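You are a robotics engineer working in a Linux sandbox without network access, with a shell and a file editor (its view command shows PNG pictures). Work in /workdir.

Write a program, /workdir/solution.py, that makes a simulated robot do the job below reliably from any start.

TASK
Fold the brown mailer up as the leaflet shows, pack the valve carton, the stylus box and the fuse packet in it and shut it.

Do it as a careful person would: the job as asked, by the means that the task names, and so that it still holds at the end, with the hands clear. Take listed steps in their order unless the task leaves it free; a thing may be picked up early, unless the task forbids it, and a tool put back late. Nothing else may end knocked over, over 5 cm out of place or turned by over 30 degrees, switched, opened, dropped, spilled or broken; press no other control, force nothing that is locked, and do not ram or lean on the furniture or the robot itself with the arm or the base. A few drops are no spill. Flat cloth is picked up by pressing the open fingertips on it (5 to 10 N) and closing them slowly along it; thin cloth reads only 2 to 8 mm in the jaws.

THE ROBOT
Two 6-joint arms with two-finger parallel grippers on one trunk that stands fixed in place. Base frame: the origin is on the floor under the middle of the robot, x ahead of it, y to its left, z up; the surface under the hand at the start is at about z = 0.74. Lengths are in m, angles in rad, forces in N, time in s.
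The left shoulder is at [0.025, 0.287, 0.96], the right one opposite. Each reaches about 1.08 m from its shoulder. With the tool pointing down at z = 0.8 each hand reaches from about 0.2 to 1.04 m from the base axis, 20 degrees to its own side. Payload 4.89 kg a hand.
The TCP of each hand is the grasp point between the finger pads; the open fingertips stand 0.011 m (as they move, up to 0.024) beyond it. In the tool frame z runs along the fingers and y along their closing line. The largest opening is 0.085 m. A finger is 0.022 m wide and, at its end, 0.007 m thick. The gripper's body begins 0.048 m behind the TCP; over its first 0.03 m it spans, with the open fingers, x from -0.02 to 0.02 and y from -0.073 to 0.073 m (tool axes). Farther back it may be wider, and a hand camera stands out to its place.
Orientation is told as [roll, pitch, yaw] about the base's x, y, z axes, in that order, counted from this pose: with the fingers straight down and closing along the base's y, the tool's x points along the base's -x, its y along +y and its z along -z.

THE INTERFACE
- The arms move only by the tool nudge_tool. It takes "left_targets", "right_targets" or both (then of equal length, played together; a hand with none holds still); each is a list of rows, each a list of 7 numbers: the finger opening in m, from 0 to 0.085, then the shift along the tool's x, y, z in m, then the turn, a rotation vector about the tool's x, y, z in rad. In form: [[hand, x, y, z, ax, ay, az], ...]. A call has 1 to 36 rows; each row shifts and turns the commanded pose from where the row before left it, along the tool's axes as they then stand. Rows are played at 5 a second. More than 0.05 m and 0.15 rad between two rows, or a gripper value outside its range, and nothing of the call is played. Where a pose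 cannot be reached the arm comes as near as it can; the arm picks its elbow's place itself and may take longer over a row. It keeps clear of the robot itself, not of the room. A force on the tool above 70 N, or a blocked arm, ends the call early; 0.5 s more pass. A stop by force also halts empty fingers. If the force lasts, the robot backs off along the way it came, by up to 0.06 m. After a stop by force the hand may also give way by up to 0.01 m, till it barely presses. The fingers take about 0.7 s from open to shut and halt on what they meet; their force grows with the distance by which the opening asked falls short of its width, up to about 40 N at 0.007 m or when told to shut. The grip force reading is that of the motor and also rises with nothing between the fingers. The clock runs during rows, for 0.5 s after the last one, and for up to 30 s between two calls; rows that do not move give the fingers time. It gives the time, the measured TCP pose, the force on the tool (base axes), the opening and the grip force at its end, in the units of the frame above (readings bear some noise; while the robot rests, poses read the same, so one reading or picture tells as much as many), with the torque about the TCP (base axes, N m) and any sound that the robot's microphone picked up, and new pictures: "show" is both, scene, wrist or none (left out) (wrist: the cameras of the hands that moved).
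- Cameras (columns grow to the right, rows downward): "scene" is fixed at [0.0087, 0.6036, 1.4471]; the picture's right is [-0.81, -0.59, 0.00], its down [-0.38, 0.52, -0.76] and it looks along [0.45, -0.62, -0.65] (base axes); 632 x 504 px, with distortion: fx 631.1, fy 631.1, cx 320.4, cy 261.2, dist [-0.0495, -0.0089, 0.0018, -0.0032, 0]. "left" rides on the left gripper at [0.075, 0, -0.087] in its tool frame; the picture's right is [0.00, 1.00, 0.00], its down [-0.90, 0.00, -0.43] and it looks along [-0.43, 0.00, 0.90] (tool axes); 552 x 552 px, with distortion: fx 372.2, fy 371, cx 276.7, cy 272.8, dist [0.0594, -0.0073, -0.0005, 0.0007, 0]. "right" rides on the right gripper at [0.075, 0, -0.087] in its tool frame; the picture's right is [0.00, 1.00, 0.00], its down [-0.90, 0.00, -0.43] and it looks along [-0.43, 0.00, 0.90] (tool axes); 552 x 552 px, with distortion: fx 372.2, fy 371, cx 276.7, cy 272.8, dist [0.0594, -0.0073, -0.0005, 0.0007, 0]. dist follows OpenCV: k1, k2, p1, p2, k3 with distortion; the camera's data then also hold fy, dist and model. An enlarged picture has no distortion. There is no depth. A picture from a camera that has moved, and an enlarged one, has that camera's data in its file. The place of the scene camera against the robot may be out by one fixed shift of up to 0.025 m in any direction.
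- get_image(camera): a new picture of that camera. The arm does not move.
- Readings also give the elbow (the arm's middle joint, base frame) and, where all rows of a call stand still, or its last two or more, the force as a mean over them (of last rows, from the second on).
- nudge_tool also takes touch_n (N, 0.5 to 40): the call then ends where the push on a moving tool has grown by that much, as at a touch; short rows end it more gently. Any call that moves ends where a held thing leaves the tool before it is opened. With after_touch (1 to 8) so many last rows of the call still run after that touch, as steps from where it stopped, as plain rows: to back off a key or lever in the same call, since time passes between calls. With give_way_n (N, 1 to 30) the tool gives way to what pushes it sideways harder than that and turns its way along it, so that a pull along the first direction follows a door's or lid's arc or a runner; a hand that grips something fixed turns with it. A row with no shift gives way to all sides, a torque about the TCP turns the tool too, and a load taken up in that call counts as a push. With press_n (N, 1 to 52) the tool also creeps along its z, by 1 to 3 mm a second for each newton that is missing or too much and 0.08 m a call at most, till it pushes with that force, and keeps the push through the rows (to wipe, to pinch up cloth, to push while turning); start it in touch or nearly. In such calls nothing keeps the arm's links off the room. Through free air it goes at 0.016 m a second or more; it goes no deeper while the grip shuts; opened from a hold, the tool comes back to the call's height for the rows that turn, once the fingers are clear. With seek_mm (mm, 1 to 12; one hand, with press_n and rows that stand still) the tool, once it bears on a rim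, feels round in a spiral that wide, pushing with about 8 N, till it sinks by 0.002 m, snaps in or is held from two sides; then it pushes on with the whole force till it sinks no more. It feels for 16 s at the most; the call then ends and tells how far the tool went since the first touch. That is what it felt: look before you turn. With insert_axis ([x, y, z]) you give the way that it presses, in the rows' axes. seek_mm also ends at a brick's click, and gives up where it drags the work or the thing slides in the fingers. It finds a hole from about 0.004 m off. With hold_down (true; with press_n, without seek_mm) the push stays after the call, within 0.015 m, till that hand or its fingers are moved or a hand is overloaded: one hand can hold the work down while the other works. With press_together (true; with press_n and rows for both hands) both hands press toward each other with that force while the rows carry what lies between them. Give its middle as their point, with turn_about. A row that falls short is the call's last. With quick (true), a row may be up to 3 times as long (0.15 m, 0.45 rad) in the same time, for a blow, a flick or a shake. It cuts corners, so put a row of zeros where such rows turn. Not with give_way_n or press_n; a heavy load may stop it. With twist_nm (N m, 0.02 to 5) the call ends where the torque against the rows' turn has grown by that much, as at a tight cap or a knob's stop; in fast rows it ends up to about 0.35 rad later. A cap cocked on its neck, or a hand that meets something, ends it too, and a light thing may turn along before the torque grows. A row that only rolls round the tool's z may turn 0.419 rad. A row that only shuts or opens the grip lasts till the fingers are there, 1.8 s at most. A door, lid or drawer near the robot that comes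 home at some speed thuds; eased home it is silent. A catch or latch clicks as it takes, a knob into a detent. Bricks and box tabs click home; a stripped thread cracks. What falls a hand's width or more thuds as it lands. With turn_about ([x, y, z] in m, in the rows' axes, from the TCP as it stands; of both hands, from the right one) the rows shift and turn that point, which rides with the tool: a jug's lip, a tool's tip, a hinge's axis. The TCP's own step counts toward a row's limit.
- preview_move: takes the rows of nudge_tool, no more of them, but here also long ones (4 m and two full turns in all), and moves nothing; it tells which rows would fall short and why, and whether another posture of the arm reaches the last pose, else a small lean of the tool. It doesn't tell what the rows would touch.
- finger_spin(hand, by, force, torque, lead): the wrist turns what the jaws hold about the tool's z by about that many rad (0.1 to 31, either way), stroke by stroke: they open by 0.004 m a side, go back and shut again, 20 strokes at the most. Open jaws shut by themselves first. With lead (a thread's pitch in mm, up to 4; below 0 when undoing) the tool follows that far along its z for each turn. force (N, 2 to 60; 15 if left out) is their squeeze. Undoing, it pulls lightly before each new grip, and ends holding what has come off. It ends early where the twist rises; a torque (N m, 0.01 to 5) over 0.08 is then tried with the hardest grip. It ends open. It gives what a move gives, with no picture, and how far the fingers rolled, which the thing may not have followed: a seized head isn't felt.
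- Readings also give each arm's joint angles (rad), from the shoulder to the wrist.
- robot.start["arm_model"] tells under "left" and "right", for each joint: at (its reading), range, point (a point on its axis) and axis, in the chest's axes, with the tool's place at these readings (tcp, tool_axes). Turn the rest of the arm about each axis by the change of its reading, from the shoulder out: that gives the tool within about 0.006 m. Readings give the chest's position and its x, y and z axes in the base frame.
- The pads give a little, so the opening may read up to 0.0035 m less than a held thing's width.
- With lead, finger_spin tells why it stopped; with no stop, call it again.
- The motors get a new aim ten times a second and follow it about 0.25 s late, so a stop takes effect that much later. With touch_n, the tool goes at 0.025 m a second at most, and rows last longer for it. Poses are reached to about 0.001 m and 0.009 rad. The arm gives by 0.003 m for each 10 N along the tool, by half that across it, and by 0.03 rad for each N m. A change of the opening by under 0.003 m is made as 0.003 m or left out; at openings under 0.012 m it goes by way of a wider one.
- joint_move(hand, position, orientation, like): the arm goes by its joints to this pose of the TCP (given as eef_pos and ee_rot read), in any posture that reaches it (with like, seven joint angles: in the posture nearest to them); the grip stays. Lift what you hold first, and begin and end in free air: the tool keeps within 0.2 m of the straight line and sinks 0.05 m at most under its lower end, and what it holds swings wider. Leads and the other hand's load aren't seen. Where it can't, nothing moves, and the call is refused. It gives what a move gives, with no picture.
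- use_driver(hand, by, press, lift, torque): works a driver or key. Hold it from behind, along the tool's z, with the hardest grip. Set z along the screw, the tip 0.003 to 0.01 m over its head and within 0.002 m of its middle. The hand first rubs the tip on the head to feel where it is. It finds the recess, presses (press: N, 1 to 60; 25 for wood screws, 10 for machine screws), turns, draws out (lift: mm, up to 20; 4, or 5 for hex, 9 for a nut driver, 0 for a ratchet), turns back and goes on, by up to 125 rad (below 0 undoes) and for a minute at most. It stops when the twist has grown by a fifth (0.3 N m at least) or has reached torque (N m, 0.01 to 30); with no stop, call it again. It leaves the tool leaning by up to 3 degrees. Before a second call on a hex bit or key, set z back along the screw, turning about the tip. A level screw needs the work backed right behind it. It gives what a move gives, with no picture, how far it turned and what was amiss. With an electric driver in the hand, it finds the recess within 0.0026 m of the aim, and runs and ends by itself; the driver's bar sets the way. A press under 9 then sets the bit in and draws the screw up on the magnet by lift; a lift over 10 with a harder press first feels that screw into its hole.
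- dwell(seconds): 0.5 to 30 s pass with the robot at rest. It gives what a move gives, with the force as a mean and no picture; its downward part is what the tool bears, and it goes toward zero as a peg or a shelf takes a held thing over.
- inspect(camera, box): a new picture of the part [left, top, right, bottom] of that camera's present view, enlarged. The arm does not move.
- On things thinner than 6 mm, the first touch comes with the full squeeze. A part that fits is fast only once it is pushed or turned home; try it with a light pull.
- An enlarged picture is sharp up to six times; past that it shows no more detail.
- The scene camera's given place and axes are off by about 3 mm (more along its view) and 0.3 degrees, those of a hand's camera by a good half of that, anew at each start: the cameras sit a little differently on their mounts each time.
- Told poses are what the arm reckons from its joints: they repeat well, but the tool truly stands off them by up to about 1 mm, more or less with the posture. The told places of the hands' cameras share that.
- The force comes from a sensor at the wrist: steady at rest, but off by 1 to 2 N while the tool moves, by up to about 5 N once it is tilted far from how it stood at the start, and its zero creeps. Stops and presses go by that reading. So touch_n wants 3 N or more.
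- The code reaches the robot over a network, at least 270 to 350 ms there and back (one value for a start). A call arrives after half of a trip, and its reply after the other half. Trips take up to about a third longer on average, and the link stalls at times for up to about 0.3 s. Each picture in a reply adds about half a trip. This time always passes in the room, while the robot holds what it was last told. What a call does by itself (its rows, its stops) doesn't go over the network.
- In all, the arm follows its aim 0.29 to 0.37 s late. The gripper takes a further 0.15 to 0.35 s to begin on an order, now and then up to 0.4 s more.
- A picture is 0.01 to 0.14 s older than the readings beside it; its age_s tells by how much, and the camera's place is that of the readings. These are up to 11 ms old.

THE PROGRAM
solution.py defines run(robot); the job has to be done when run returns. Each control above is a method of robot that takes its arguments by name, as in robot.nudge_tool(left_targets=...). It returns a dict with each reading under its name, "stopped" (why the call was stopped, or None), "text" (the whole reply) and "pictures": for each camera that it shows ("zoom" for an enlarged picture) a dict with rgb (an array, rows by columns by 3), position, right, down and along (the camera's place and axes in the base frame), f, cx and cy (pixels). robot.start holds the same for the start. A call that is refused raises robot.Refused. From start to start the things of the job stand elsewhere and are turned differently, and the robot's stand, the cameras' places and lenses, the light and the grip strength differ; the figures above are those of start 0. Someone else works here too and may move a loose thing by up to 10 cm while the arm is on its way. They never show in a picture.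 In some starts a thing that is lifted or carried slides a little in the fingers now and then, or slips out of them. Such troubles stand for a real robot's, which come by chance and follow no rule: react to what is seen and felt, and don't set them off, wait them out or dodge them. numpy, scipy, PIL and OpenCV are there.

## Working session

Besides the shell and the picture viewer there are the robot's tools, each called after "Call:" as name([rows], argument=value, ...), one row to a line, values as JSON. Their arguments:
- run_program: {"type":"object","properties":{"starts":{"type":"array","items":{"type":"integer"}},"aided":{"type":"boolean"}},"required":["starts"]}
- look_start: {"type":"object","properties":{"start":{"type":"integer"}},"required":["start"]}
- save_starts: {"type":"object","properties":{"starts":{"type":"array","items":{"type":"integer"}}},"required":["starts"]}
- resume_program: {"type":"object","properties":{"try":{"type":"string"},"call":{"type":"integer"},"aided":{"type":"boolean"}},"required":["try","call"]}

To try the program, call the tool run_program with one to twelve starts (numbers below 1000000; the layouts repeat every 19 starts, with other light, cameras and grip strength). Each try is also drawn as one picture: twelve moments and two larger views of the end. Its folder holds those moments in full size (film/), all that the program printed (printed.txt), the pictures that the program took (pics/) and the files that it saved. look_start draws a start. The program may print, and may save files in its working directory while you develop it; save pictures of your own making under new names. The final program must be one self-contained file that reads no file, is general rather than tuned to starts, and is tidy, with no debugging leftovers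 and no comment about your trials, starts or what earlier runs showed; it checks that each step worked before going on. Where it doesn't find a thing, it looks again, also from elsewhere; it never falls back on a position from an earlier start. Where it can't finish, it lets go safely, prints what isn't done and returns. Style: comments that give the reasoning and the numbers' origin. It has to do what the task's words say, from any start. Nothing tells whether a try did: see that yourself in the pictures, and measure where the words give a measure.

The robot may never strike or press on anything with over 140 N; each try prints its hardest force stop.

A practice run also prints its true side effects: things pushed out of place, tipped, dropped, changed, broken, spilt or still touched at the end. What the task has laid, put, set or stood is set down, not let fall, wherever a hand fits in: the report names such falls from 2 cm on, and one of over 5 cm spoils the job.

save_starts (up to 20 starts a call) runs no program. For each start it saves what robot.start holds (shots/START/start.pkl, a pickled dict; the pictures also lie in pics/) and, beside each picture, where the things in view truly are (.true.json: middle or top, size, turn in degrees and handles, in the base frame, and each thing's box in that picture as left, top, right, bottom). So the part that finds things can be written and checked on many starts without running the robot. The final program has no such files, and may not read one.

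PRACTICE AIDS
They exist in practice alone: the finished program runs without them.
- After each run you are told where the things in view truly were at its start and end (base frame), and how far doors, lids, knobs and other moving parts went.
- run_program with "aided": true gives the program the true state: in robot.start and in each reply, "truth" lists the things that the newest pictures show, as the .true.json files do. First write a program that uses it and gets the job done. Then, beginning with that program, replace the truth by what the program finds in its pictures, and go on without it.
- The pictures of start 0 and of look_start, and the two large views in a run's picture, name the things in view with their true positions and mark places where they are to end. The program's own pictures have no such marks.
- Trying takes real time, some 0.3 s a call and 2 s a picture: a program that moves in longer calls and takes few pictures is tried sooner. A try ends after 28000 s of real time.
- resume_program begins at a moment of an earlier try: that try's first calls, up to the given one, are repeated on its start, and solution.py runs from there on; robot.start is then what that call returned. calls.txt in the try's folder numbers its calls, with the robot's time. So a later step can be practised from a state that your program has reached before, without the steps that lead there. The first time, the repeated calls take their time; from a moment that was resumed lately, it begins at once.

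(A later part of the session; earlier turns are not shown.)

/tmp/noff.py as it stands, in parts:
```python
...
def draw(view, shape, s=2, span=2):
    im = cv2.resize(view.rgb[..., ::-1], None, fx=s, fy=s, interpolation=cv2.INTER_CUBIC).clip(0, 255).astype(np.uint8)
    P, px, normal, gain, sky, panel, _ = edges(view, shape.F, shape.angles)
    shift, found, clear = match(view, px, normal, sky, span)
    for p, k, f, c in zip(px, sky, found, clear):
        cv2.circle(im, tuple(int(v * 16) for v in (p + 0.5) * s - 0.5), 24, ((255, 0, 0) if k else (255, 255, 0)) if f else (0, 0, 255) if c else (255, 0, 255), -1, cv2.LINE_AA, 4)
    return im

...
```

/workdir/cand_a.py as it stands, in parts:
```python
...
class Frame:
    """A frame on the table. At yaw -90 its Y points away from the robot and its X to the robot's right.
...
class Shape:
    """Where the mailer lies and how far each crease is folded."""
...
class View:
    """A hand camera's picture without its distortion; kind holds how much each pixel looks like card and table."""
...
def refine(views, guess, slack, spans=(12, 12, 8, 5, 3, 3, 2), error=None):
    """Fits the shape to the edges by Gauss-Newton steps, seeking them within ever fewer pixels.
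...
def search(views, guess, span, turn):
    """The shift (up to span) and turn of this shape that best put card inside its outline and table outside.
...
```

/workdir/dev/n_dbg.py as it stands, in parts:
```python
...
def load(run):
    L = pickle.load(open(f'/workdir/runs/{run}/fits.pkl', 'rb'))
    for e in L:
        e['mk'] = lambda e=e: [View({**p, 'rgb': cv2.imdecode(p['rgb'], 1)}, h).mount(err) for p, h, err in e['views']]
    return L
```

```bash
cd /workdir; sed -n 1030,1332p solution.py
```

```text
    lid, flap = seen['lid'] + seen['back wall'] - 90, min(seen['tuck flap'], 70)
    bent = np.clip(lid + 2, 33, 50)
    g.over(h, at(lid, flap - 5, 44, 12), 250)
    g.go(h, *[at(lid + (bent - lid) * u, *p) for u, *p in ((0, flap, 44), (0.2, 76, 43), (0.5, 88, 38),
                                                           (0.8, 101, 33), (1, 113, 30))], step=6)
    g.go(h, *[at(*p) for p in ((bent, 114, 30), (45 + bent / 10, 114, 30), (55, 114, 30), (59, 113, 30),
                               (63, 111, 30), (67, 107, 29))], step=4)
    press_lid(g, S, 67)


def press_lid(g, S, start, dwell=15):
    """One finger presses the lid home, aiming 4 degrees past flush, and holds it there so that its crease sets."""
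    h, w = S.near, 50

    def at(lid):
        y = np.interp(lid - start, [0, 6, 14], [160, 175, 184])  # this takes the other finger off the flap
        P = on({'back wall': 90, 'lid': lid}, 'lid', 22, y, -T / 2)
        return S.tool(P, 0, (6, np.interp(lid, [67, 80], [-12, 3])), w, at=(0, -w / 2, 0))
    g.go(h, *map(at, np.r_[np.arange(start, 92, 3), 92, 94, 94]), step=5)
    g.wait(dwell)
    g.go(h, at(85), at(85).moved(EZ * 60), step=8)


# ---------------------------------------------------------------- the job

BASE = Frame(0, 0, -90)
SIDE = {1: 'right', -1: 'left'}
HUB = (0, 40)  # the point about which the flat blank sweeps the smallest circle, of 230 radius
WRIST = 190  # the wrist's housing stands 167 outside an upright hand, so the hand stays this far off the room's wall
TRIES = 3


def sweep(name, low, high, step=12):
    """Guesses at one crease's angle, close enough together for refine to reach the true one."""
    return [{name: a} for a in range(low, high + 1, step)]


class Job:
    def __init__(self, robot):
        self.g = Rig(robot)
        self.error = {h: np.zeros(6) for h in HANDS}  # how each hand's camera sits on its mount
        self.shape = None  # the mailer as it was last seen
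        self.views = []  # the pictures of that look
        self.slack = {}  # the creases that have been bent and are free to move
        self.items = {}
        self.holder = None  # the hand that holds the mailer down
        self.edge = self.wall = None  # x of the table's front edge, and y of its right end at the room's wall
        self.hub = None  # where the blank is folded

    # ---- looking

    def snap(self, poses):
        """Takes the hands to their poses, over the raised walls, and gives their pictures once they are still."""
        g, paths = self.g, {}
        for h, pose in poses.items():
            a = g.raised(g.cmd[h], min(130, pose.tips[2] - TABLE))
            paths[h] = g.path(h, [a, pose.moved(w=a.w)] + [pose] * (2 + 3 * (a.w < 80)))
        g.play(paths, roughly=True, show='wrist')
        for h in poses:
            g.trail[h] = [g.cmd[h]]
        return [View(g.last['pictures'][h], h).mount(self.error[h]) for h in poses]

    def rest(self, h):
        """Takes the hand up and to its own side, out of the other's way and view."""
        g = self.g
        a = g.raised(g.cmd[h], 130)
        g.go(h, a, BASE.side(1 if h == 'right' else -1).tool([300, 440, 300], w=a.w), roughly=True)

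    def fit(self, views, guesses):
        """The shape that best explains the views, from the last one with any of the guesses at its creases.

        If none is sound, the mailer is sought up to 130 away, as it may have been moved by 100; and then each
        bent crease is tried at other angles.
        """
        def best_of(starts, *rivals):
            return max([*rivals] + [refine(views, s, self.slack) for s in starts], key=lambda s: s.score)
        starts = [Shape(self.shape.F, {**self.shape.angles, **guess}) for guess in guesses or [{}]]
        best = best_of(starts)
        if not best.sound:
            F = best_of([search(views, s, 130, 30 if len(views) < 3 else 180) for s in starts[::3]]).F
            best = best_of([Shape(F, s.angles) for s in starts], best)
        for name in sorted(self.slack, key=self.slack.get, reverse=True):
            if not best.sound:
                best = best_of([Shape(best.F, {**best.angles, name: best[name] + d}) for d in (-30, -15, 15, 30)], best)
        return best

    def look(self, k, guesses=(), expected=lambda shape: True):
        """The hand on side k sees how the mailer lies now; gives the mailer's frame for that hand.

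        One picture is enough if it shows what was expected. Anything else, like a fold that has not taken or a
        mailer that has moved, is believed only from three sides.
        """
        S, self.views = Frame(*self.shape.F.o[:2], -90, k), []
        # Creases that were bent earlier creep by a degree or two; those that have just been worked on are open.
        self.slack = dict.fromkeys(self.slack, 2.5)
        for name in {name for guess in guesses for name in guess}:
            self.slack.update({panel: 12 for panel in PANELS if carries(name, panel)})
        for point, lean, away in (((30, 10, 50), (22, 0), 320), ((40, 30, 50), (34, 8), 340),
                                  ((90, 0, 50), (12, 0), 420)):
            view, = self.snap({S.near: S.gaze(point, -90, lean, away)})
            self.views.append(view.without(self.g.pose(S.far)))
            shape = self.fit(self.views, guesses)
            plausible = shape.sound and expected(shape) and np.linalg.norm(shape.F.o - self.shape.F.o) < 15
            if plausible or len(self.views) == 3 and shape.quality > 1.7:
                self.shape = shape
                return shape.F.side(k)
        raise Failed('the mailer cannot be made out')

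    def survey(self, names):
        """Finds the blank and these items in high views of the table, with more views while something is missing."""
        g, views = self.g, []
        g.play({h: g.path(h, [g.raised(g.cmd[h], 380)]) for h in HANDS}, roughly=True)
        for batch in (((200, 700), (230, 400)), ((340, 560), (150, 540)), ((330, 800), (340, 420), (150, 340))):
            for aside, ahead in batch:
                views += self.snap({SIDE[k]: BASE.side(k).gaze([aside, ahead, 0], away=380) for k in SIDE})
            if not self.shape:
                # The search takes in every place where both hands reach the blank, at any turn.
                blank = refine(views, search(views, Shape(Frame(480, 0, 0), {}), 240, 180), {})
                self.shape = blank if blank.sound else None
            if self.shape:
                found = {name: spot_item(views, name, self.shape) for name in names}
                if all(found.values()):
                    self.items.update(found)
                    return views
        raise Failed('not found: ' + (', '.join(n for n in names if not found[n]) if self.shape else 'the mailer'))

    def calibrate(self, k):
        """Finds how a hand's camera sits on its mount, which is in doubt by about 2 mm and 0.2 degrees.

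        The flat blank is seen from far and near with the hand turned three ways; only the right mounting puts it
        in the same place in all the views.
        """
        h = SIDE[k]
        self.rest(SIDE[-k])
        for _ in range(2):
            S, views = Frame(*self.shape.F.pt([*HUB, 0])[:2], -90, k), []
            for gaze in (((0, 0, 0), 180, (0, 0), 300), ((110, 0, 0), 180, (0, 0), 110),
                         ((110, -40, 0), -90, (0, 0), 110), ((110, 0, 0), 0, (0, 0), 110),
                         ((0, 0, 0), 0, (10, 0), 300), ((30, -30, 50), -90, (22, 0), 320)):
                views += self.snap({h: S.gaze(*gaze)})
            shape = refine(views, self.fit(views[-1:], ()), {}, error=np.array([2, 2, 2, 0.2, 0.2, 0.2]))
            if shape.sound:
                self.shape, self.error[h] = shape, shape.error
                return
            self.look(k)

    # ---- handling the items
    #
    # An item is gripped across its width with the fingertips 5 over its bottom; an opening of 8 less than its
    # width gives the full squeeze. It is carried only 30 over the table, so that a slip is a short fall.

    def locate(self, name):
        """The hand on the item's side looks at it from above, then from higher, then all over; gives that hand."""
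        g = self.g
        for _ in range(TRIES):
            x, y = self.items[name].at
            k = 1 if y < self.shape.F.o[1] else -1
            h, S = SIDE[k], Frame(x, max(y, self.wall + WRIST), -90)
            self.rest(SIDE[-k])
            g.go(h, g.raised(g.cmd[h], 260))
            for away in (170, 330):
                item = spot_item(self.snap({h: S.gaze([0, 10, 0], away=away)}), name, self.shape)
                if item:
                    self.items[name] = item
                    return h
            self.survey([name])
        raise Failed(f'the {name} cannot be made out')

    def grips(self, h, item):
        """Whether the opening is the item's width, less the 1.5 by which the pads give."""
        return abs(self.g.width(h) - item.size[1] + 1.5) < 4.5

    def grasp(self, h, name, lean, must_see):
        """One go at gripping the item, after a last look from close by, as it may have been moved meanwhile."""
        g, item = self.g, self.items[name]

        def at(z, w):
            return item.frame().tool([0, 0, z], -90, (0, lean), w)
        g.go(h, at(110, 85), *[at(item.size[2] + 30, 85)] * 3, show='wrist')
        close = spot_item([View(g.last['pictures'][h], h).mount(self.error[h])], name, self.shape)
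        if close:
            self.items[name] = close
            if np.linalg.norm(close.at - item.at) > 12 or abs(wrap(close.yaw - item.yaw, 180)) > 15:
                return False
            item = close
        elif must_see:
            return False
        width = item.size[1]
        g.go(h, *[at(item.size[2] + 12, width + 26)] * 2)
        if g.touch(h, at(5, width + 26), 8) < 3:
            g.go(h, *[at(5, width - 8)] * 6)
            if self.grips(h, item):
                return True
        g.go(h, *[g.cmd[h].moved(w=width + 26)] * 4)
        return False

    def pick(self, name, lean):
        """Grips the item; gives the hand and the item as it lay."""
        for attempt in range(2 * TRIES):
            h, item = self.locate(name), self.items[name]
            try:
                if item.at[1] < self.wall + WRIST - 10:
                    rake(self.g, Frame(*item.at, -90), self.wall + WRIST + 30 - item.at[1])
                    item.at[1] = self.wall + WRIST + 30
                # The hand's own shadow can spoil the close look, so every other go does without it.
                elif self.grasp(h, name, lean, attempt % 2 == 0):
                    return h, self.items[name]
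            except Stuck:
                self.g.let_go(h)
        raise Failed(f'the {name} cannot be picked up')

    def carry(self, h, item, *poses):
        self.g.go(h, *poses, step=30, carrying=True)
        if not self.grips(h, item):
            raise Stuck('the grip is lost')

    def lower(self, h, item):
        """After a stop: an item that is still held is lowered till it bears on something."""
        g = self.g
        if self.grips(h, item):
            g.touch(h, g.cmd[h].moved(EZ * (TABLE + 3.5 - g.cmd[h].tips[2])), 8)

    def release(self, h, name, gap):
        """Opens by the gap and lifts off; this is where the item is looked for next."""
        g, size = self.g, self.items[name].size
        a = g.pose(h).moved(w=size[1] + gap)
        self.items[name] = Item(*a.tips[:2], 0, size)
        g.go(h, *[a] * 5)
        g.go(h, a.moved(EZ * 30), step=10)

    def park(self, name, free):
        """Puts an item on the nearest free spot that is out of the folding's way and within easy reach.

        At 385 to the side it is clear of the leaning hands' cameras; the open fingers need 65 of bare table.
        """
        g, (x, y) = self.g, np.moveaxis(GRID[..., :2], -1, 0)
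        for _ in range(TRIES):
            h, item = self.pick(name, 0)
            ok = (free > 65) & (x > 390) & (x < 780) & (y >= self.wall + WRIST)
            ok &= (y - self.hub[1]) * (1 if h == 'left' else -1) > 385
            for other in self.items.values():
                ok &= (other is item) | (np.hypot(x - other.at[0], y - other.at[1]) > 100)
            goal = Item(*min(GRID[ok][:, :2], key=lambda p: np.linalg.norm(p - item.at), default=item.at), 0, item.size)

            def at(thing, z):
                return thing.frame().tool([0, 0, 5 + z], w=item.size[1] - 8)
            try:
                self.carry(h, item, at(item, 30), at(goal, 30), at(goal, 14))
                g.touch(h, at(goal, -1.5), 8, carrying=True)
            except Stuck:
                self.lower(h, item)
            self.release(h, name, 20)
            if np.linalg.norm(self.items[name].at - goal.at) < 10:
                return
        raise Failed(f'the {name} cannot be put aside')

    def pack(self, name, x, push):
        """Sets the item on the mailer's floor at x, 4 behind the middle to leave the tuck flap its place."""
        g = self.g
        for attempt in range(TRIES + 1):
            mailer = self.shape.F
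            h, item = self.pick(name, -9)
            out = 150 if h == 'right' else -150

            def at(x, y, z, F=mailer):
                return F.tool([x, y, 5 + z], -90, (0, -9), item.size[1] - 8)
            try:
                self.carry(h, item, at(0, 0, 30, item.frame()), at(1.5 * out, 4, 30), at(out, -4, 30))
                self.carry(h, item, at(out, -4, 72), at(x, 4, 72), at(x, 4, 72))  # the walls are 61 high
                left = g.touch(h, at(x, 4, T - 1.5), 8, carrying=True)
                # If it met something early, it is put down outside and gripped afresh.
                # At the last go it may stay on top of another item, as there is room for that under the lid.
                if left > (8 if attempt < TRIES else 28):
                    self.carry(h, item, at(x, 4, 72), at(1.7 * out, -4, 72), at(1.7 * out, -4, 25))
                    g.touch(h, at(1.7 * out, -4, -1.5), 8, carrying=True)
            except Stuck:
                self.lower(h, item)
            self.release(h, name, 6)
            if self.stow(name, h, push):
                return
            self.make_room(name, h)
        raise Failed(f'the {name} is not packed')

    def stow(self, name, h, push):
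        """Whether the item lies in the mailer. It is pushed toward a side wall (push: -1, 0 or 1) to make room.

        With no table in there to be mistaken for it, a paler yellow will do, as glare may wash it out.
        """
        for attempt in range(TRIES):
            F = self.look(1 if h == 'right' else -1).side(1)
            view, = self.snap({h: F.gaze((0, 0, 15), -90, (0, 13), 300)})
            span = spot_near(view, name, F, (79, 50), 0.31)
            if span is None or not push or max(push * span[:, 0]) > 58 or attempt == TRIES - 1:
                return span is not None
            try:
                push_item(self.g, h, F, span, push)
            except Stuck:
                self.g.let_go(h)

    def make_room(self, name, h):
        """An item that has fallen beside the mailer leaves the hand no room: the mailer is slid 180 off it."""
        F = self.shape.F
        span = spot_near(self.views[-1], name, F, (190, 130))
```

View /workdir/runs/065_start1011/film.png

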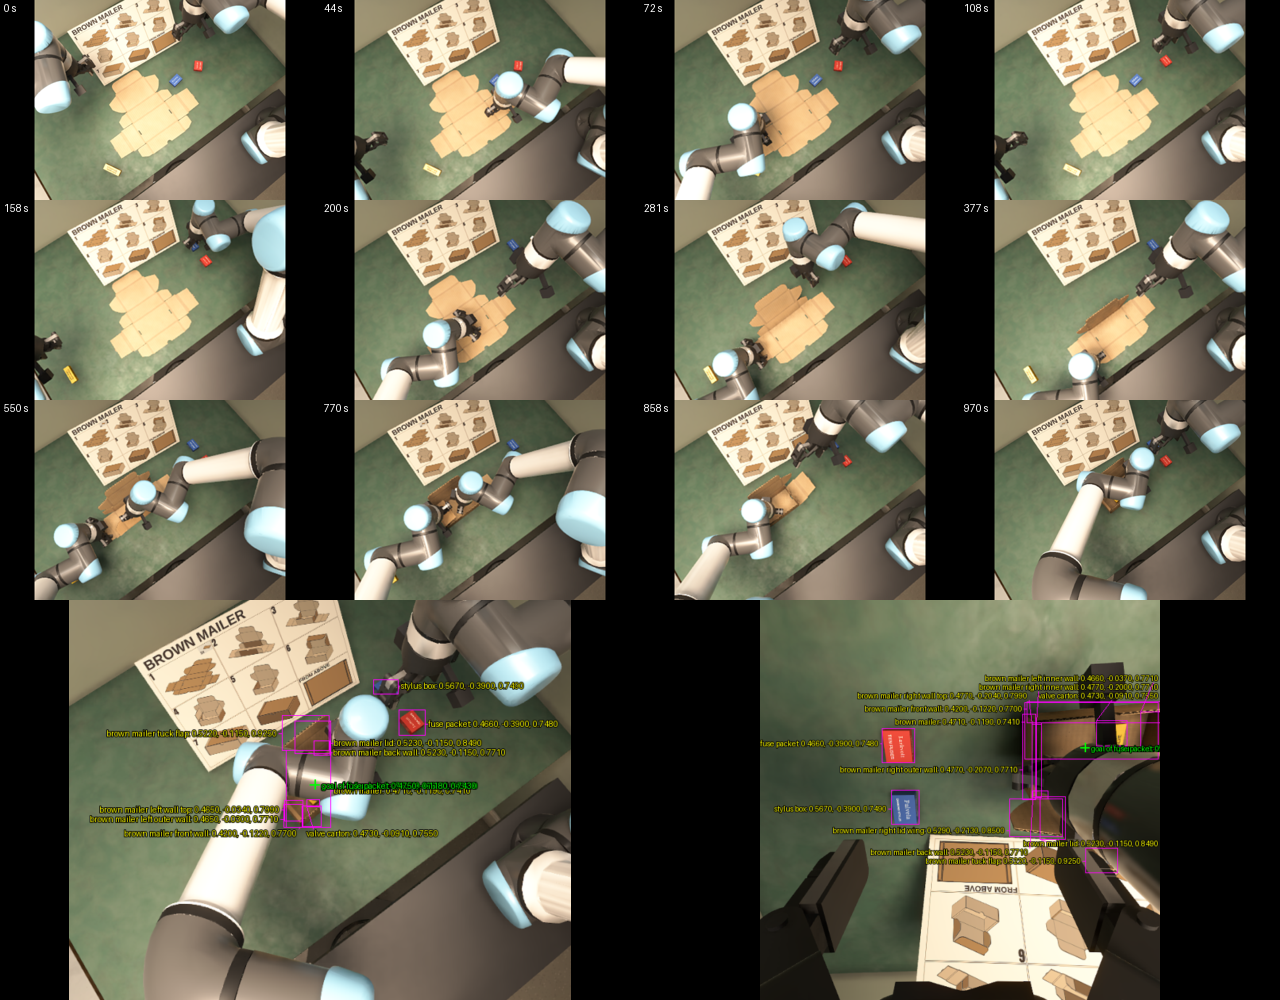

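```bash
cd /workdir; tail -32 runs/065_start1011/calls.txt | tr '\n' ';'; echo; python - <<'E'
import glob,json,cv2,numpy as np
fs=sorted(glob.glob('runs/065_start1011/pics/*.png'))[-12:]
t=[]
for f in fs:
    j=json.load(open(f[:-4]+'.json')); print(f[-13:],np.round(j['position'],3),np.round(j['along'],2))
    a=cv2.resize(cv2.imread(f),(368,368)); cv2.putText(a,f[-13:-4],(4,16),0,.5,(255,255,255),1); t.append(a)
cv2.imwrite('/tmp/a.png',np.vstack([np.hstack(t[i:i+4]) for i in range(0,12,4)]))
fs=sorted(glob.glob('runs/065_start1015/pics/*.png'))
t=[]
for f in fs:
    a=cv2.resize(cv2.imread(f),(280,280)); cv2.putText(a,f[-13:-4],(4,16),0,.5,(255,255,255),1); t.append(a)
print(len(t))
while len(t)%6: t.append(0*t[0])
cv2.imwrite('/tmp/b.png',np.vstack([np.hstack(t[i:i+6]) for i in range(0,len(t),6)]))
E
cat dev/n_hook.py dev/n_dbg.py dev/noff.sh dev/nmk.py
```

```text
244 884.2 s nudge_tool;245 885.8 s nudge_tool;246 887.4 s nudge_tool;247 891.7 s nudge_tool;248 893.5 s nudge_tool;249 896.3 s nudge_tool;250 897.6 s nudge_tool;251 901.8 s nudge_tool;252 904.2 s nudge_tool;253 905.7 s nudge_tool;254 907.7 s nudge_tool;255 912.1 s nudge_tool;256 913.7 s nudge_tool;257 914.9 s nudge_tool;258 917.8 s nudge_tool;259 920.4 s nudge_tool;260 922.6 s nudge_tool;261 927.0 s nudge_tool;262 929.9 s nudge_tool;263 933.0 s nudge_tool;264 935.6 s nudge_tool;265 943.8 s nudge_tool;266 945.8 s nudge_tool;267 947.4 s nudge_tool;268 951.5 s nudge_tool;269 954.2 s nudge_tool;270 956.7 s nudge_tool;271 958.9 s nudge_tool;272 962.6 s nudge_tool;273 967.4 s nudge_tool;274 968.6 s nudge_tool;275 970.0 s nudge_tool;
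/245_left.png [0.383 0.189 1.178] [ 0.43 -0.34 -0.84]
/264_left.png [0.384 0.189 1.176] [ 0.43 -0.34 -0.84]
267_right.png [ 0.382 -0.182  1.178] [ 0.43  0.34 -0.84]
270_right.png [ 0.38  -0.179  1.178] [ 0.43  0.34 -0.84]
274_right.png [ 0.38  -0.179  1.178] [ 0.43  0.34 -0.84]
282_right.png [ 0.382 -0.181  1.177] [ 0.43  0.34 -0.84]
301_right.png [ 0.384 -0.181  1.176] [ 0.43  0.34 -0.84]
/306_left.png [0.382 0.188 1.179] [ 0.43 -0.33 -0.84]
/309_left.png [0.308 0.388 1.011] [ 0.43  0.   -0.9 ]
/310_left.png [0.308 0.389 0.882] [ 0.57  0.   -0.82]
/319_left.png [0.385 0.185 1.18 ] [ 0.43 -0.33 -0.84]
/320_left.png [ 0.466 -0.002  1.167] [ 0.22  0.01 -0.98]
17

import base64, traceback
class Spy:
    def __init__(self, robot):
        self.r, self.start, self.Refused = robot, robot.start, robot.Refused
        self.truth, self.seen, self.n, self.t = {}, {}, N0, 0
        self.note(robot.start)
    def note(self, r):
        if r.get('truth'):
            self.seen = {t['name']: t for t in r['truth']}
            for nm in list(SIZES) + ['mailer leaflet']:
                a, b = self.truth.get(nm), self.seen.get(nm)
                if a and b and SPY and np.linalg.norm(np.subtract(a['centre'], b['centre'])) > 0.008 and all(np.linalg.norm(np.subtract(r[h + '_eef_pos'], b['centre'])) > 0.07 for h in HANDS) and abs(b['centre'][1]) > 0.1:
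                    say('  JUMP', nm[:5], a['centre'], b['centre'])
            self.truth.update(self.seen)
        self.t = r.get('time_s', self.t)
        return r
    def dwell(self, **k):
        self.n += 1
        return self.note(self.r.dwell(**k))
    def nudge_tool(self, **k):
        self.n += 1
        r = self.note(self.r.nudge_tool(**k))
        hs = [h for h in HANDS if h + '_targets' in k]
        if r['stopped'] and ('touch_n' not in k or 'its limit' in r['stopped']) and 'left the tool' not in r['stopped']: say('STOP', r['stopped'][:110]); open(f'stop_{self.n}.txt', 'w').write(r['text'])
        if r['stopped'] and 'left the tool' in r['stopped']: say('  (left tool)', hs)
        if 'out of reach' in r['text']: say('REACH', hs, np.round(r[hs[0] + '_eef_pos'], 2), re.findall(r'\(row.*', r['text'])[0][:90] if '(row' in r['text'] else '')
        for l in r['text'].split('\n'):
            if 'leant' in l: say('LEANT', l[:80])
            if 'sound' in l.lower() or 'click' in l or 'thud' in l: say('  SOUND', l[:70])
        if self.truth and JOB and JOB[0].shape:
            F = JOB[0].shape.F; a = {short(n[13:]): t['now'] for n, t in self.seen.items() if 'now' in t}
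            with open('trace.txt', 'a') as f:
                f.write(f"[{self.n}] {CUR[0]} {hs[0][0]} {np.round(F.inv(np.array(r[hs[0] + '_eef_pos']) * 1000), 1).tolist()} F{np.round(np.array(r[hs[0] + '_ft_force']) @ F.M).astype(int)} w{r[hs[0] + '_width'] * 1000:.0f} "
                        + ' '.join(f'{k}={v:.0f}' for k, v in sorted(a.items()) if abs(v) > 1.5) + ' |' + off(JOB[0].shape, true_shape(self.truth, self.seen)) + '\n')
        return r
SPY, JOB, CUR, LOG = [], [], [''], []
def say(*a):
    with open('log.txt', 'a') as f: print(f'[{SPY[0].n}]', *a, file=f)
def named(f):
    def w(*a, **k):
        if f.__name__ not in ('land', 'preload') or CUR[0] == '-': CUR[0] = f.__name__
        try:
            r = f(*a, **k)
        except Stuck as e:
            say('STUCK', f.__name__, str(e)[:50]); raise
        if f.__name__ in ('seat', 'preload'): say(' ', f.__name__, round(r, 1), np.round(a[0].force(a[1]) @ JOB[0].shape.F.M) if f.__name__ == 'preload' else '')
        return r
    return w
for _n in 'land preload drag lift_lid swing_lid bend_back prise_front bend_front fold_ear lift_side roll_side pinch_side seat fold_flap fold_wing tuck_flap press_lid push_item shove rake'.split():
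    globals()[_n] = named(globals()[_n])
_fit = Job.fit
def fit(self, views, guesses):
    prior = (self.shape.F, dict(self.shape.angles))
    s = _fit(self, views, guesses); sp = SPY[0]
    tr = true_shape(sp.truth, sp.seen) if sp.truth else None
    LOG.append(dict(n=sp.n, cur=CUR[0], prior=((*prior[0].o[:2], prior[0].yaw), prior[1]), guesses=list(guesses), slack=dict(self.slack), views=[(v.pic, v.hand, self.error[v.hand]) for v in views],
                    true=tr and ((*tr.F.o[:2], tr.F.yaw), tr.angles), fresh=[n[13:] for n in sp.seen], fit=((*s.F.o[:2], s.F.yaw), s.angles)))
    key = {n for g in guesses for n in g}; txt = ''
    for n in CREASES:
        t = tr[n] if tr and 'brown mailer ' + n in sp.seen else None
        if n in key or (t is not None and abs(t - s[n]) > 4) or (n in ('back wall', 'front wall') and abs(s[n] - prior[1][n]) > 2.5):
            txt += f' {short(n)}={s[n]:.0f}' + (f'({t:.0f})' if t is not None else '')
    mv = prior[0].inv(s.F.o)
    say(f"{CUR[0]:11s} {views[0].hand[0]} {'err ' + off(s, tr) if tr else ''} {s.found.sum():.0f}/{s.missed.sum():.0f}{'' if s.sound else ' UNSOUND'}{txt}"
        + (f' moved {mv[0]:.0f},{mv[1]:.0f},{wrap(s.F.yaw - prior[0].yaw):.0f}' if np.hypot(*mv[:2]) > 3.5 or abs(wrap(s.F.yaw - prior[0].yaw)) > 1.2 else ''))
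    CUR[0] = '-'
    return s
Job.fit = fit
_vi = View.__init__
def vi(self, pic, hand):
    _vi(self, pic, hand); self.pic = {**pic, 'rgb': cv2.imencode('.png', pic['rgb'])[1]}
View.__init__ = vi
_spot = spot_item
def spot_item(views, name, shape):
    it = _spot(views, name, shape); t = SPY[0].seen.get(name)
    if not it or it.size != SIZES[name] or (t and np.linalg.norm(it.at - np.array(t['centre'][:2]) * 1000) > 4):
        say('  spot', name[:5], it and (np.round(it.at), round(it.yaw), it.size), t and (t['centre'], t['yaw'], t['tilt']))
    return it
_packed = spot_near
def spot_near(view, name, F, *a):
    q = _packed(view, name, F, *a); t = SPY[0].seen.get(name)
    say('  packed', name[:5], None if q is None else np.round(q.T.ravel()), t and (np.round(F.inv(np.array(t['centre']) * 1000)), round(wrap(t['yaw'] - F.yaw - 90, 180)), t['tilt']))
    return q
_so = standing_out
def standing_out(view, shape):
    a = _so(view, shape); say('  stands out', round(a), round(shape.found.sum()), round(shape.missed.sum())); return a
_ls = lid_step
def lid_step(view, S, lid):
    if lid == 60: t = SPY[0].seen.get('brown mailer lid'); say('  lid steps', [round(100 * _ls(view, S, a)) for a in range(82, 95)], t and t['now'])
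    return _ls(view, S, lid)
_refine = refine
def refine(*a, **k):
    s = _refine(*a, **k)
    if 'error' in k: say('  calib', round(s.found.sum()), round(s.missed.sum()), np.round(s.error, 1))
    return s
_carry = Job.carry
def carry(self, *a):
    try: _carry(self, *a)
    except Stuck as e: say('CARRY', e); raise
Job.carry = carry

_play = Rig.play
def play(self, paths, *a, **k):
    if CUR[0] in STEPWISE and len(paths) == 1 and not k.get('touch_n') and not k.get('press_n') and k.get('show', 'none') == 'none':
        (h, p), = paths.items()
        for q in p: _play(self, {h: [q]}, *a, **k)
        return False
    return _play(self, paths, *a, **k)
Rig.play = play

def run(robot):
    SPY.append(Spy(robot)); job = Job(SPY[0]); JOB.append(job)
    stages = [s.__name__ for s in STAGES]
    if STATE:
        st = pickle.loads(base64.b64decode(STATE))
        job.shape = Shape(Frame(*st['F']), st['angles']); job.slack, job.error, job.holder = st['slack'], st['error'], st['holder']
        job.edge, job.wall, job.hub = st.get('edge', 0), st.get('wall', -585), st.get('hub', np.array([500, 0]))
        job.items = {n: Item(*v) for n, v in st['items'].items()}
        job.g.cmd = {h: Pose(*v) for h, v in st['cmd'].items()}; SPY[0].truth.update(st['truth'])
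        stages = stages[stages.index(st['stage']):]
    try:
        for stage in stages:
            if job.shape:
                pickle.dump(dict(stage=stage, n=SPY[0].n, F=(*job.shape.F.o[:2], job.shape.F.yaw), angles=job.shape.angles, slack=job.slack, error=job.error, holder=job.holder, edge=job.edge, wall=job.wall, hub=job.hub,
                                 items={n: (*i.at, i.yaw, i.size) for n, i in job.items.items()}, cmd={h: (p.p, p.R, p.w) for h, p in job.g.cmd.items()}, truth=SPY[0].truth), open(f'state_{stage}.pkl', 'wb'))
            say('==', stage, f't={SPY[0].t:.0f} edge={job.edge} wall={job.wall}', job.shape and np.round([*job.shape.F.o[:2], job.shape.F.yaw]))
            getattr(job, stage)()
            if stage == UNTIL: break
        print('done', SPY[0].n); say('DONE')
    except (Failed, Stuck) as why:
        print('Not done:', SPY[0].n, why); say('FAILED', why)
    except Exception:
        print(traceback.format_exc()[-700:])
    pickle.dump(LOG, open('fits.pkl', 'wb'))
    job.clear()

import pickle
PIV = {'front wall': (0, -51.5), 'back wall': (0, 51.5), 'lid': (0, 109.7), 'tuck flap': (0, 209.2)}
for side, k in (('left', -1), ('right', 1)):
    PIV.update({side + ' front ear': (85 * k, -81.3), side + ' back ear': (85 * k, 81.3), side + ' outer wall': (88.2 * k, 0), side + ' wall top': (146.4 * k, 0),
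                side + ' inner wall': (153.2 * k, 0), side + ' lid wing': (77 * k, 157.8)})
SH = {'left': 'L', 'right': 'R', 'front': 'f', 'back': 'b', 'outer': 'out', 'inner': 'in', 'wall': '', 'top': 'top', 'ear': 'e', 'lid': 'lid', 'wing': 'w', 'tuck': 'tuck', 'flap': '', 'floor': 'floor'}
short = lambda n: ''.join(SH[w] for w in n.split()).replace('lidw', 'w')

def true_shape(truth, seen):
    ang = {n[13:]: t['now'] for n, t in truth.items() if 'now' in t}
    m = seen.get('brown mailer') or truth['brown mailer']
    A, B = [np.zeros(2)], [np.array(m['centre'][:2]) * 1000]
    for n, t in seen.items():
        if 'now' in t:
            par = PANELS[n[13:]][0]; chain = True
            while par != 'floor':
                chain &= 'brown mailer ' + par in seen or abs(ang.get(par, 0)) < 0.3
                par = PANELS[par][0]
            if chain:
                A.append(on(ang, n[13:], *PIV[n[13:]])[:2]); B.append(np.array(t['pivot'][:2]) * 1000)
    A, B = np.array(A), np.array(B)
    a, b = A - A.mean(0), B - B.mean(0)
    yaw = np.degrees(np.arctan2((a[:, 0] * b[:, 1] - a[:, 1] * b[:, 0]).sum(), (a * b).sum())) if len(A) > 3 else m['yaw']
    o = B.mean(0) - rot(EZ, yaw)[:2, :2] @ A.mean(0)
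    return Shape(Frame(*o, yaw), ang)

def off(shape, true):
    d = true.F.inv(shape.F.o)
    return f'{d[0]:+.1f},{d[1]:+.1f},{wrap(shape.F.yaw - true.F.yaw):+.1f}'

def draw(view, shape, s=2, span=2):
    im = cv2.resize(view.rgb[..., ::-1], None, fx=s, fy=s, interpolation=cv2.INTER_CUBIC).clip(0, 255).astype(np.uint8)
    P, px, normal, gain, sky, panel, _ = edges(view, shape.F, shape.angles)
    shift, found, clear = match(view, px, normal, sky, span)
    for p, k, f, c in zip(px, sky, found, clear):
        cv2.circle(im, tuple(int(v * 16) for v in (p + 0.5) * s - 0.5), 24, ((255, 0, 0) if k else (255, 255, 0)) if f else (0, 0, 255) if c else (255, 0, 255), -1, cv2.LINE_AA, 4)
    return im

def load(run):
    L = pickle.load(open(f'/workdir/runs/{run}/fits.pkl', 'rb'))
    for e in L:
        e['mk'] = lambda e=e: [View({**p, 'rgb': cv2.imdecode(p['rgb'], 1)}, h).mount(err) for p, h, err in e['views']]
    return L
#!/bin/bash
cd /workdir; cat dev/n_geo.py dev/n_see.py dev/n_things.py dev/n_rig.py dev/n_moves.py dev/n_job.py dev/n_dbg.py dev/collmm.py - > /tmp/noff.py; python /tmp/noff.py
"""nmk.py [clean] [until=STAGE] [from=runs/NNN/state_X.pkl]"""
import sys,base64,pickle,py_compile
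a=dict(x.split('=') if '=' in x else (x,1) for x in sys.argv[1:])
src=''.join(open(f'/workdir/dev/n_{n}.py').read() for n in 'geo see things rig moves job'.split())
if 'clean' not in a:
    st=open(a['from'],'rb').read() if 'from' in a else None
    n=pickle.loads(st)['n'] if st else 0
    if st: print('resume at call',n)
    src+=open('/workdir/dev/n_dbg.py').read()+f"\nSTATE={st and base64.b64encode(st)!r}\nN0={n}\nUNTIL={a.get('until')!r}\nSTEPWISE={a.get('step','none').split(',')!r}\n"+open('/workdir/dev/n_hook.py').read()
if 'test' in a: src+=open(a['test']).read()
open('/workdir/solution.py','w').write(src); py_compile.compile('/workdir/solution.py',doraise=True)
```

View /tmp/a.png

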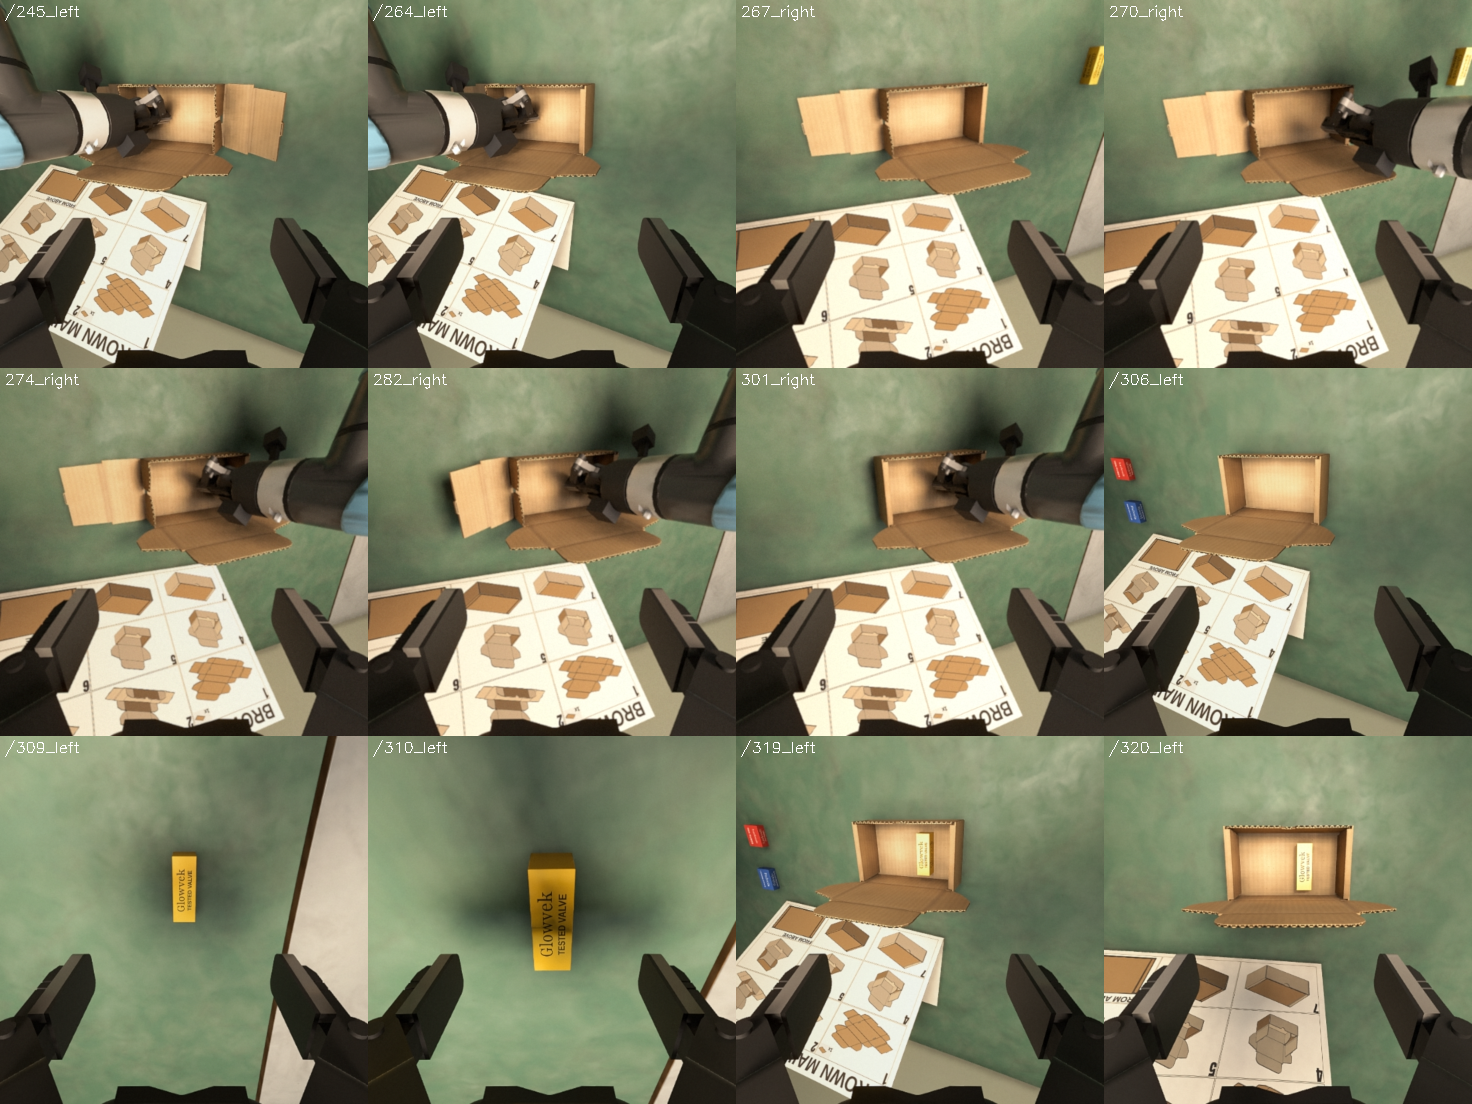

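View /tmp/b.png

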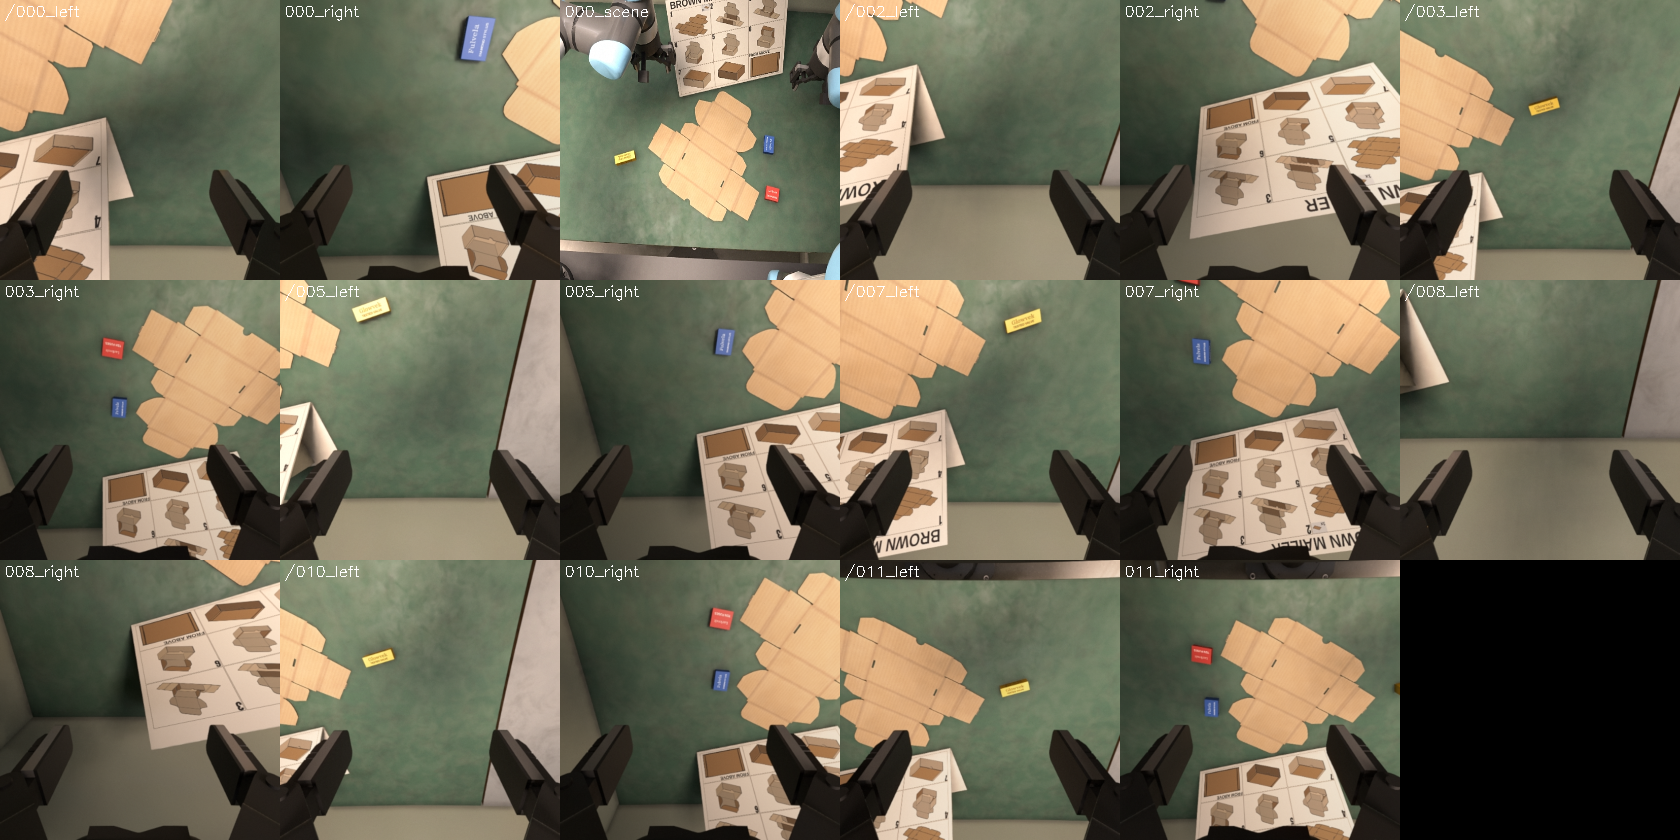

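```bash
cd /workdir; cat > /tmp/t.py <<'E'
import glob,json
def V(f):
    pic=json.load(open(f[:-4]+'.json')); pic['rgb']=cv2.imread(f)[...,::-1]
    return View(pic,'left' if 'left' in f else 'right')
fs=[f for f in sorted(glob.glob('runs/065_start1015/pics/*.png')) if '/000' not in f]
vs=[V(f) for f in fs]
for n in (4,8,14):
    s=search(vs[:n],Shape(Frame(480,0,0),{}),240,180); r=refine(vs[:n],s,{})
    print(n,s.F.o,s.F.yaw,r.F.o,r.F.yaw,r.found.sum(),r.missed.sum())
r=refine(vs,Shape(Frame(410,-42,-118),{}),{}); print(r.F.o,r.F.yaw,r.found.sum(),r.missed.sum())
ims=[]
for f,v in zip(fs,vs):
    q=refine([v],r,{}); print(f[-13:],np.round(q.F.o,1),round(q.F.yaw,1),q.found.sum(),q.missed.sum())
for i in (2,3):
    v=vs[i]; ims+= [draw(v,r,1), np.uint8(np.dstack([0*v.kind[...,0],v.kind[...,1],v.kind[...,0]])*255)]
cv2.imwrite('/tmp/a.png',np.vstack([np.hstack(ims[:2]),np.hstack(ims[2:])]))
F=Frame(466,0,-90)
for f in ('319','320'):
    v=V(f'runs/065_start1011/pics/{f}_left.png')
    c={'319':(288,177),'320':(302,197)}[f]
    p=v.rgb[c[1]-25:c[1]+25,c[0]-7:c[0]+7].reshape(-1,3); r_,g,b=np.log(p+4).T
    print(f,np.percentile(p,[10,50,90],axis=0).round(),np.percentile(g-b-1.2*(r_-g),[10,50,90]).round(2),np.percentile(r_-g,[10,50,90]).round(3))
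    p=v.rgb[c[1]-25:c[1]+25,c[0]-70:c[0]-30].reshape(-1,3); r_,g,b=np.log(p+4).T
    print(' floor',np.percentile(p,[10,50,90],axis=0).round(),np.percentile(g-b-1.2*(r_-g),[10,50,90]).round(2),np.percentile(r_-g,[10,50,90]).round(3))
E
dev/noff.sh < /tmp/t.py
```

```text
4 [410. -40. 740.] -120 [405.37443524 -42.13777701 740.        ] -118.30085122890664 451.0 204.0
8 [410. -40. 740.] -120 [405.626065   -42.00587698 740.        ] -118.36412022806529 888.0 365.0
14 [410. -40. 740.] -120 [405.59390538 -42.10547307 740.        ] -118.3536856409927 1524.0 682.0
[405.55525269 -42.1040242  740.        ] -118.33857474972453 1518.0 685.0
/002_left.png [410.3 -45.7 740. ] -118.3 83.0 2.0
002_right.png [405.7 -40.5 740. ] -118.5 108.0 1.0
/003_left.png [411.8 -44.8 740. ] -118.6 170.0 6.0
003_right.png [405.2 -42.4 740. ] -118.2 273.0 15.0
/005_left.png [411.4 -46.4 740. ] -118.3 77.0 3.0
005_right.png [405.9 -41.8 740. ] -118.2 135.0 2.0
/007_left.png [410.8 -44.3 740. ] -118.4 148.0 5.0
007_right.png [405.7 -41.7 740. ] -118.4 222.0 4.0
/008_left.png [405.6 -42.1 740. ] -118.3 0.0 0.0
008_right.png [405.9 -40.  740. ] -118.8 37.0 0.0
/010_left.png [412.5 -46.  740. ] -118.5 121.0 2.0
010_right.png [405.7 -42.1 740. ] -118.3 199.0 12.0
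/011_left.png [412.4 -44.3 740. ] -118.6 207.0 47.0
011_right.png [405.1 -42.5 740. ] -118.2 310.0 14.0
319 [[135.  87.  22.]
 [226. 209. 139.]
 [243. 239. 183.]] [0.23 0.31 0.75] [0.011 0.079 0.423]
 floor [[219. 172. 118.]
 [236. 197. 140.]
 [240. 214. 157.]] [0.08 0.12 0.17] [0.112 0.181 0.239]
320 [[225. 210. 157.]
 [243. 234. 178.]
 [253. 252. 210.]] [0.15 0.18 0.32] [0.006 0.035 0.073]
 floor [[244. 196. 136.]
 [252. 216. 155.]
 [254. 228. 168.]] [0.1  0.14 0.18] [0.103 0.153 0.217]
```

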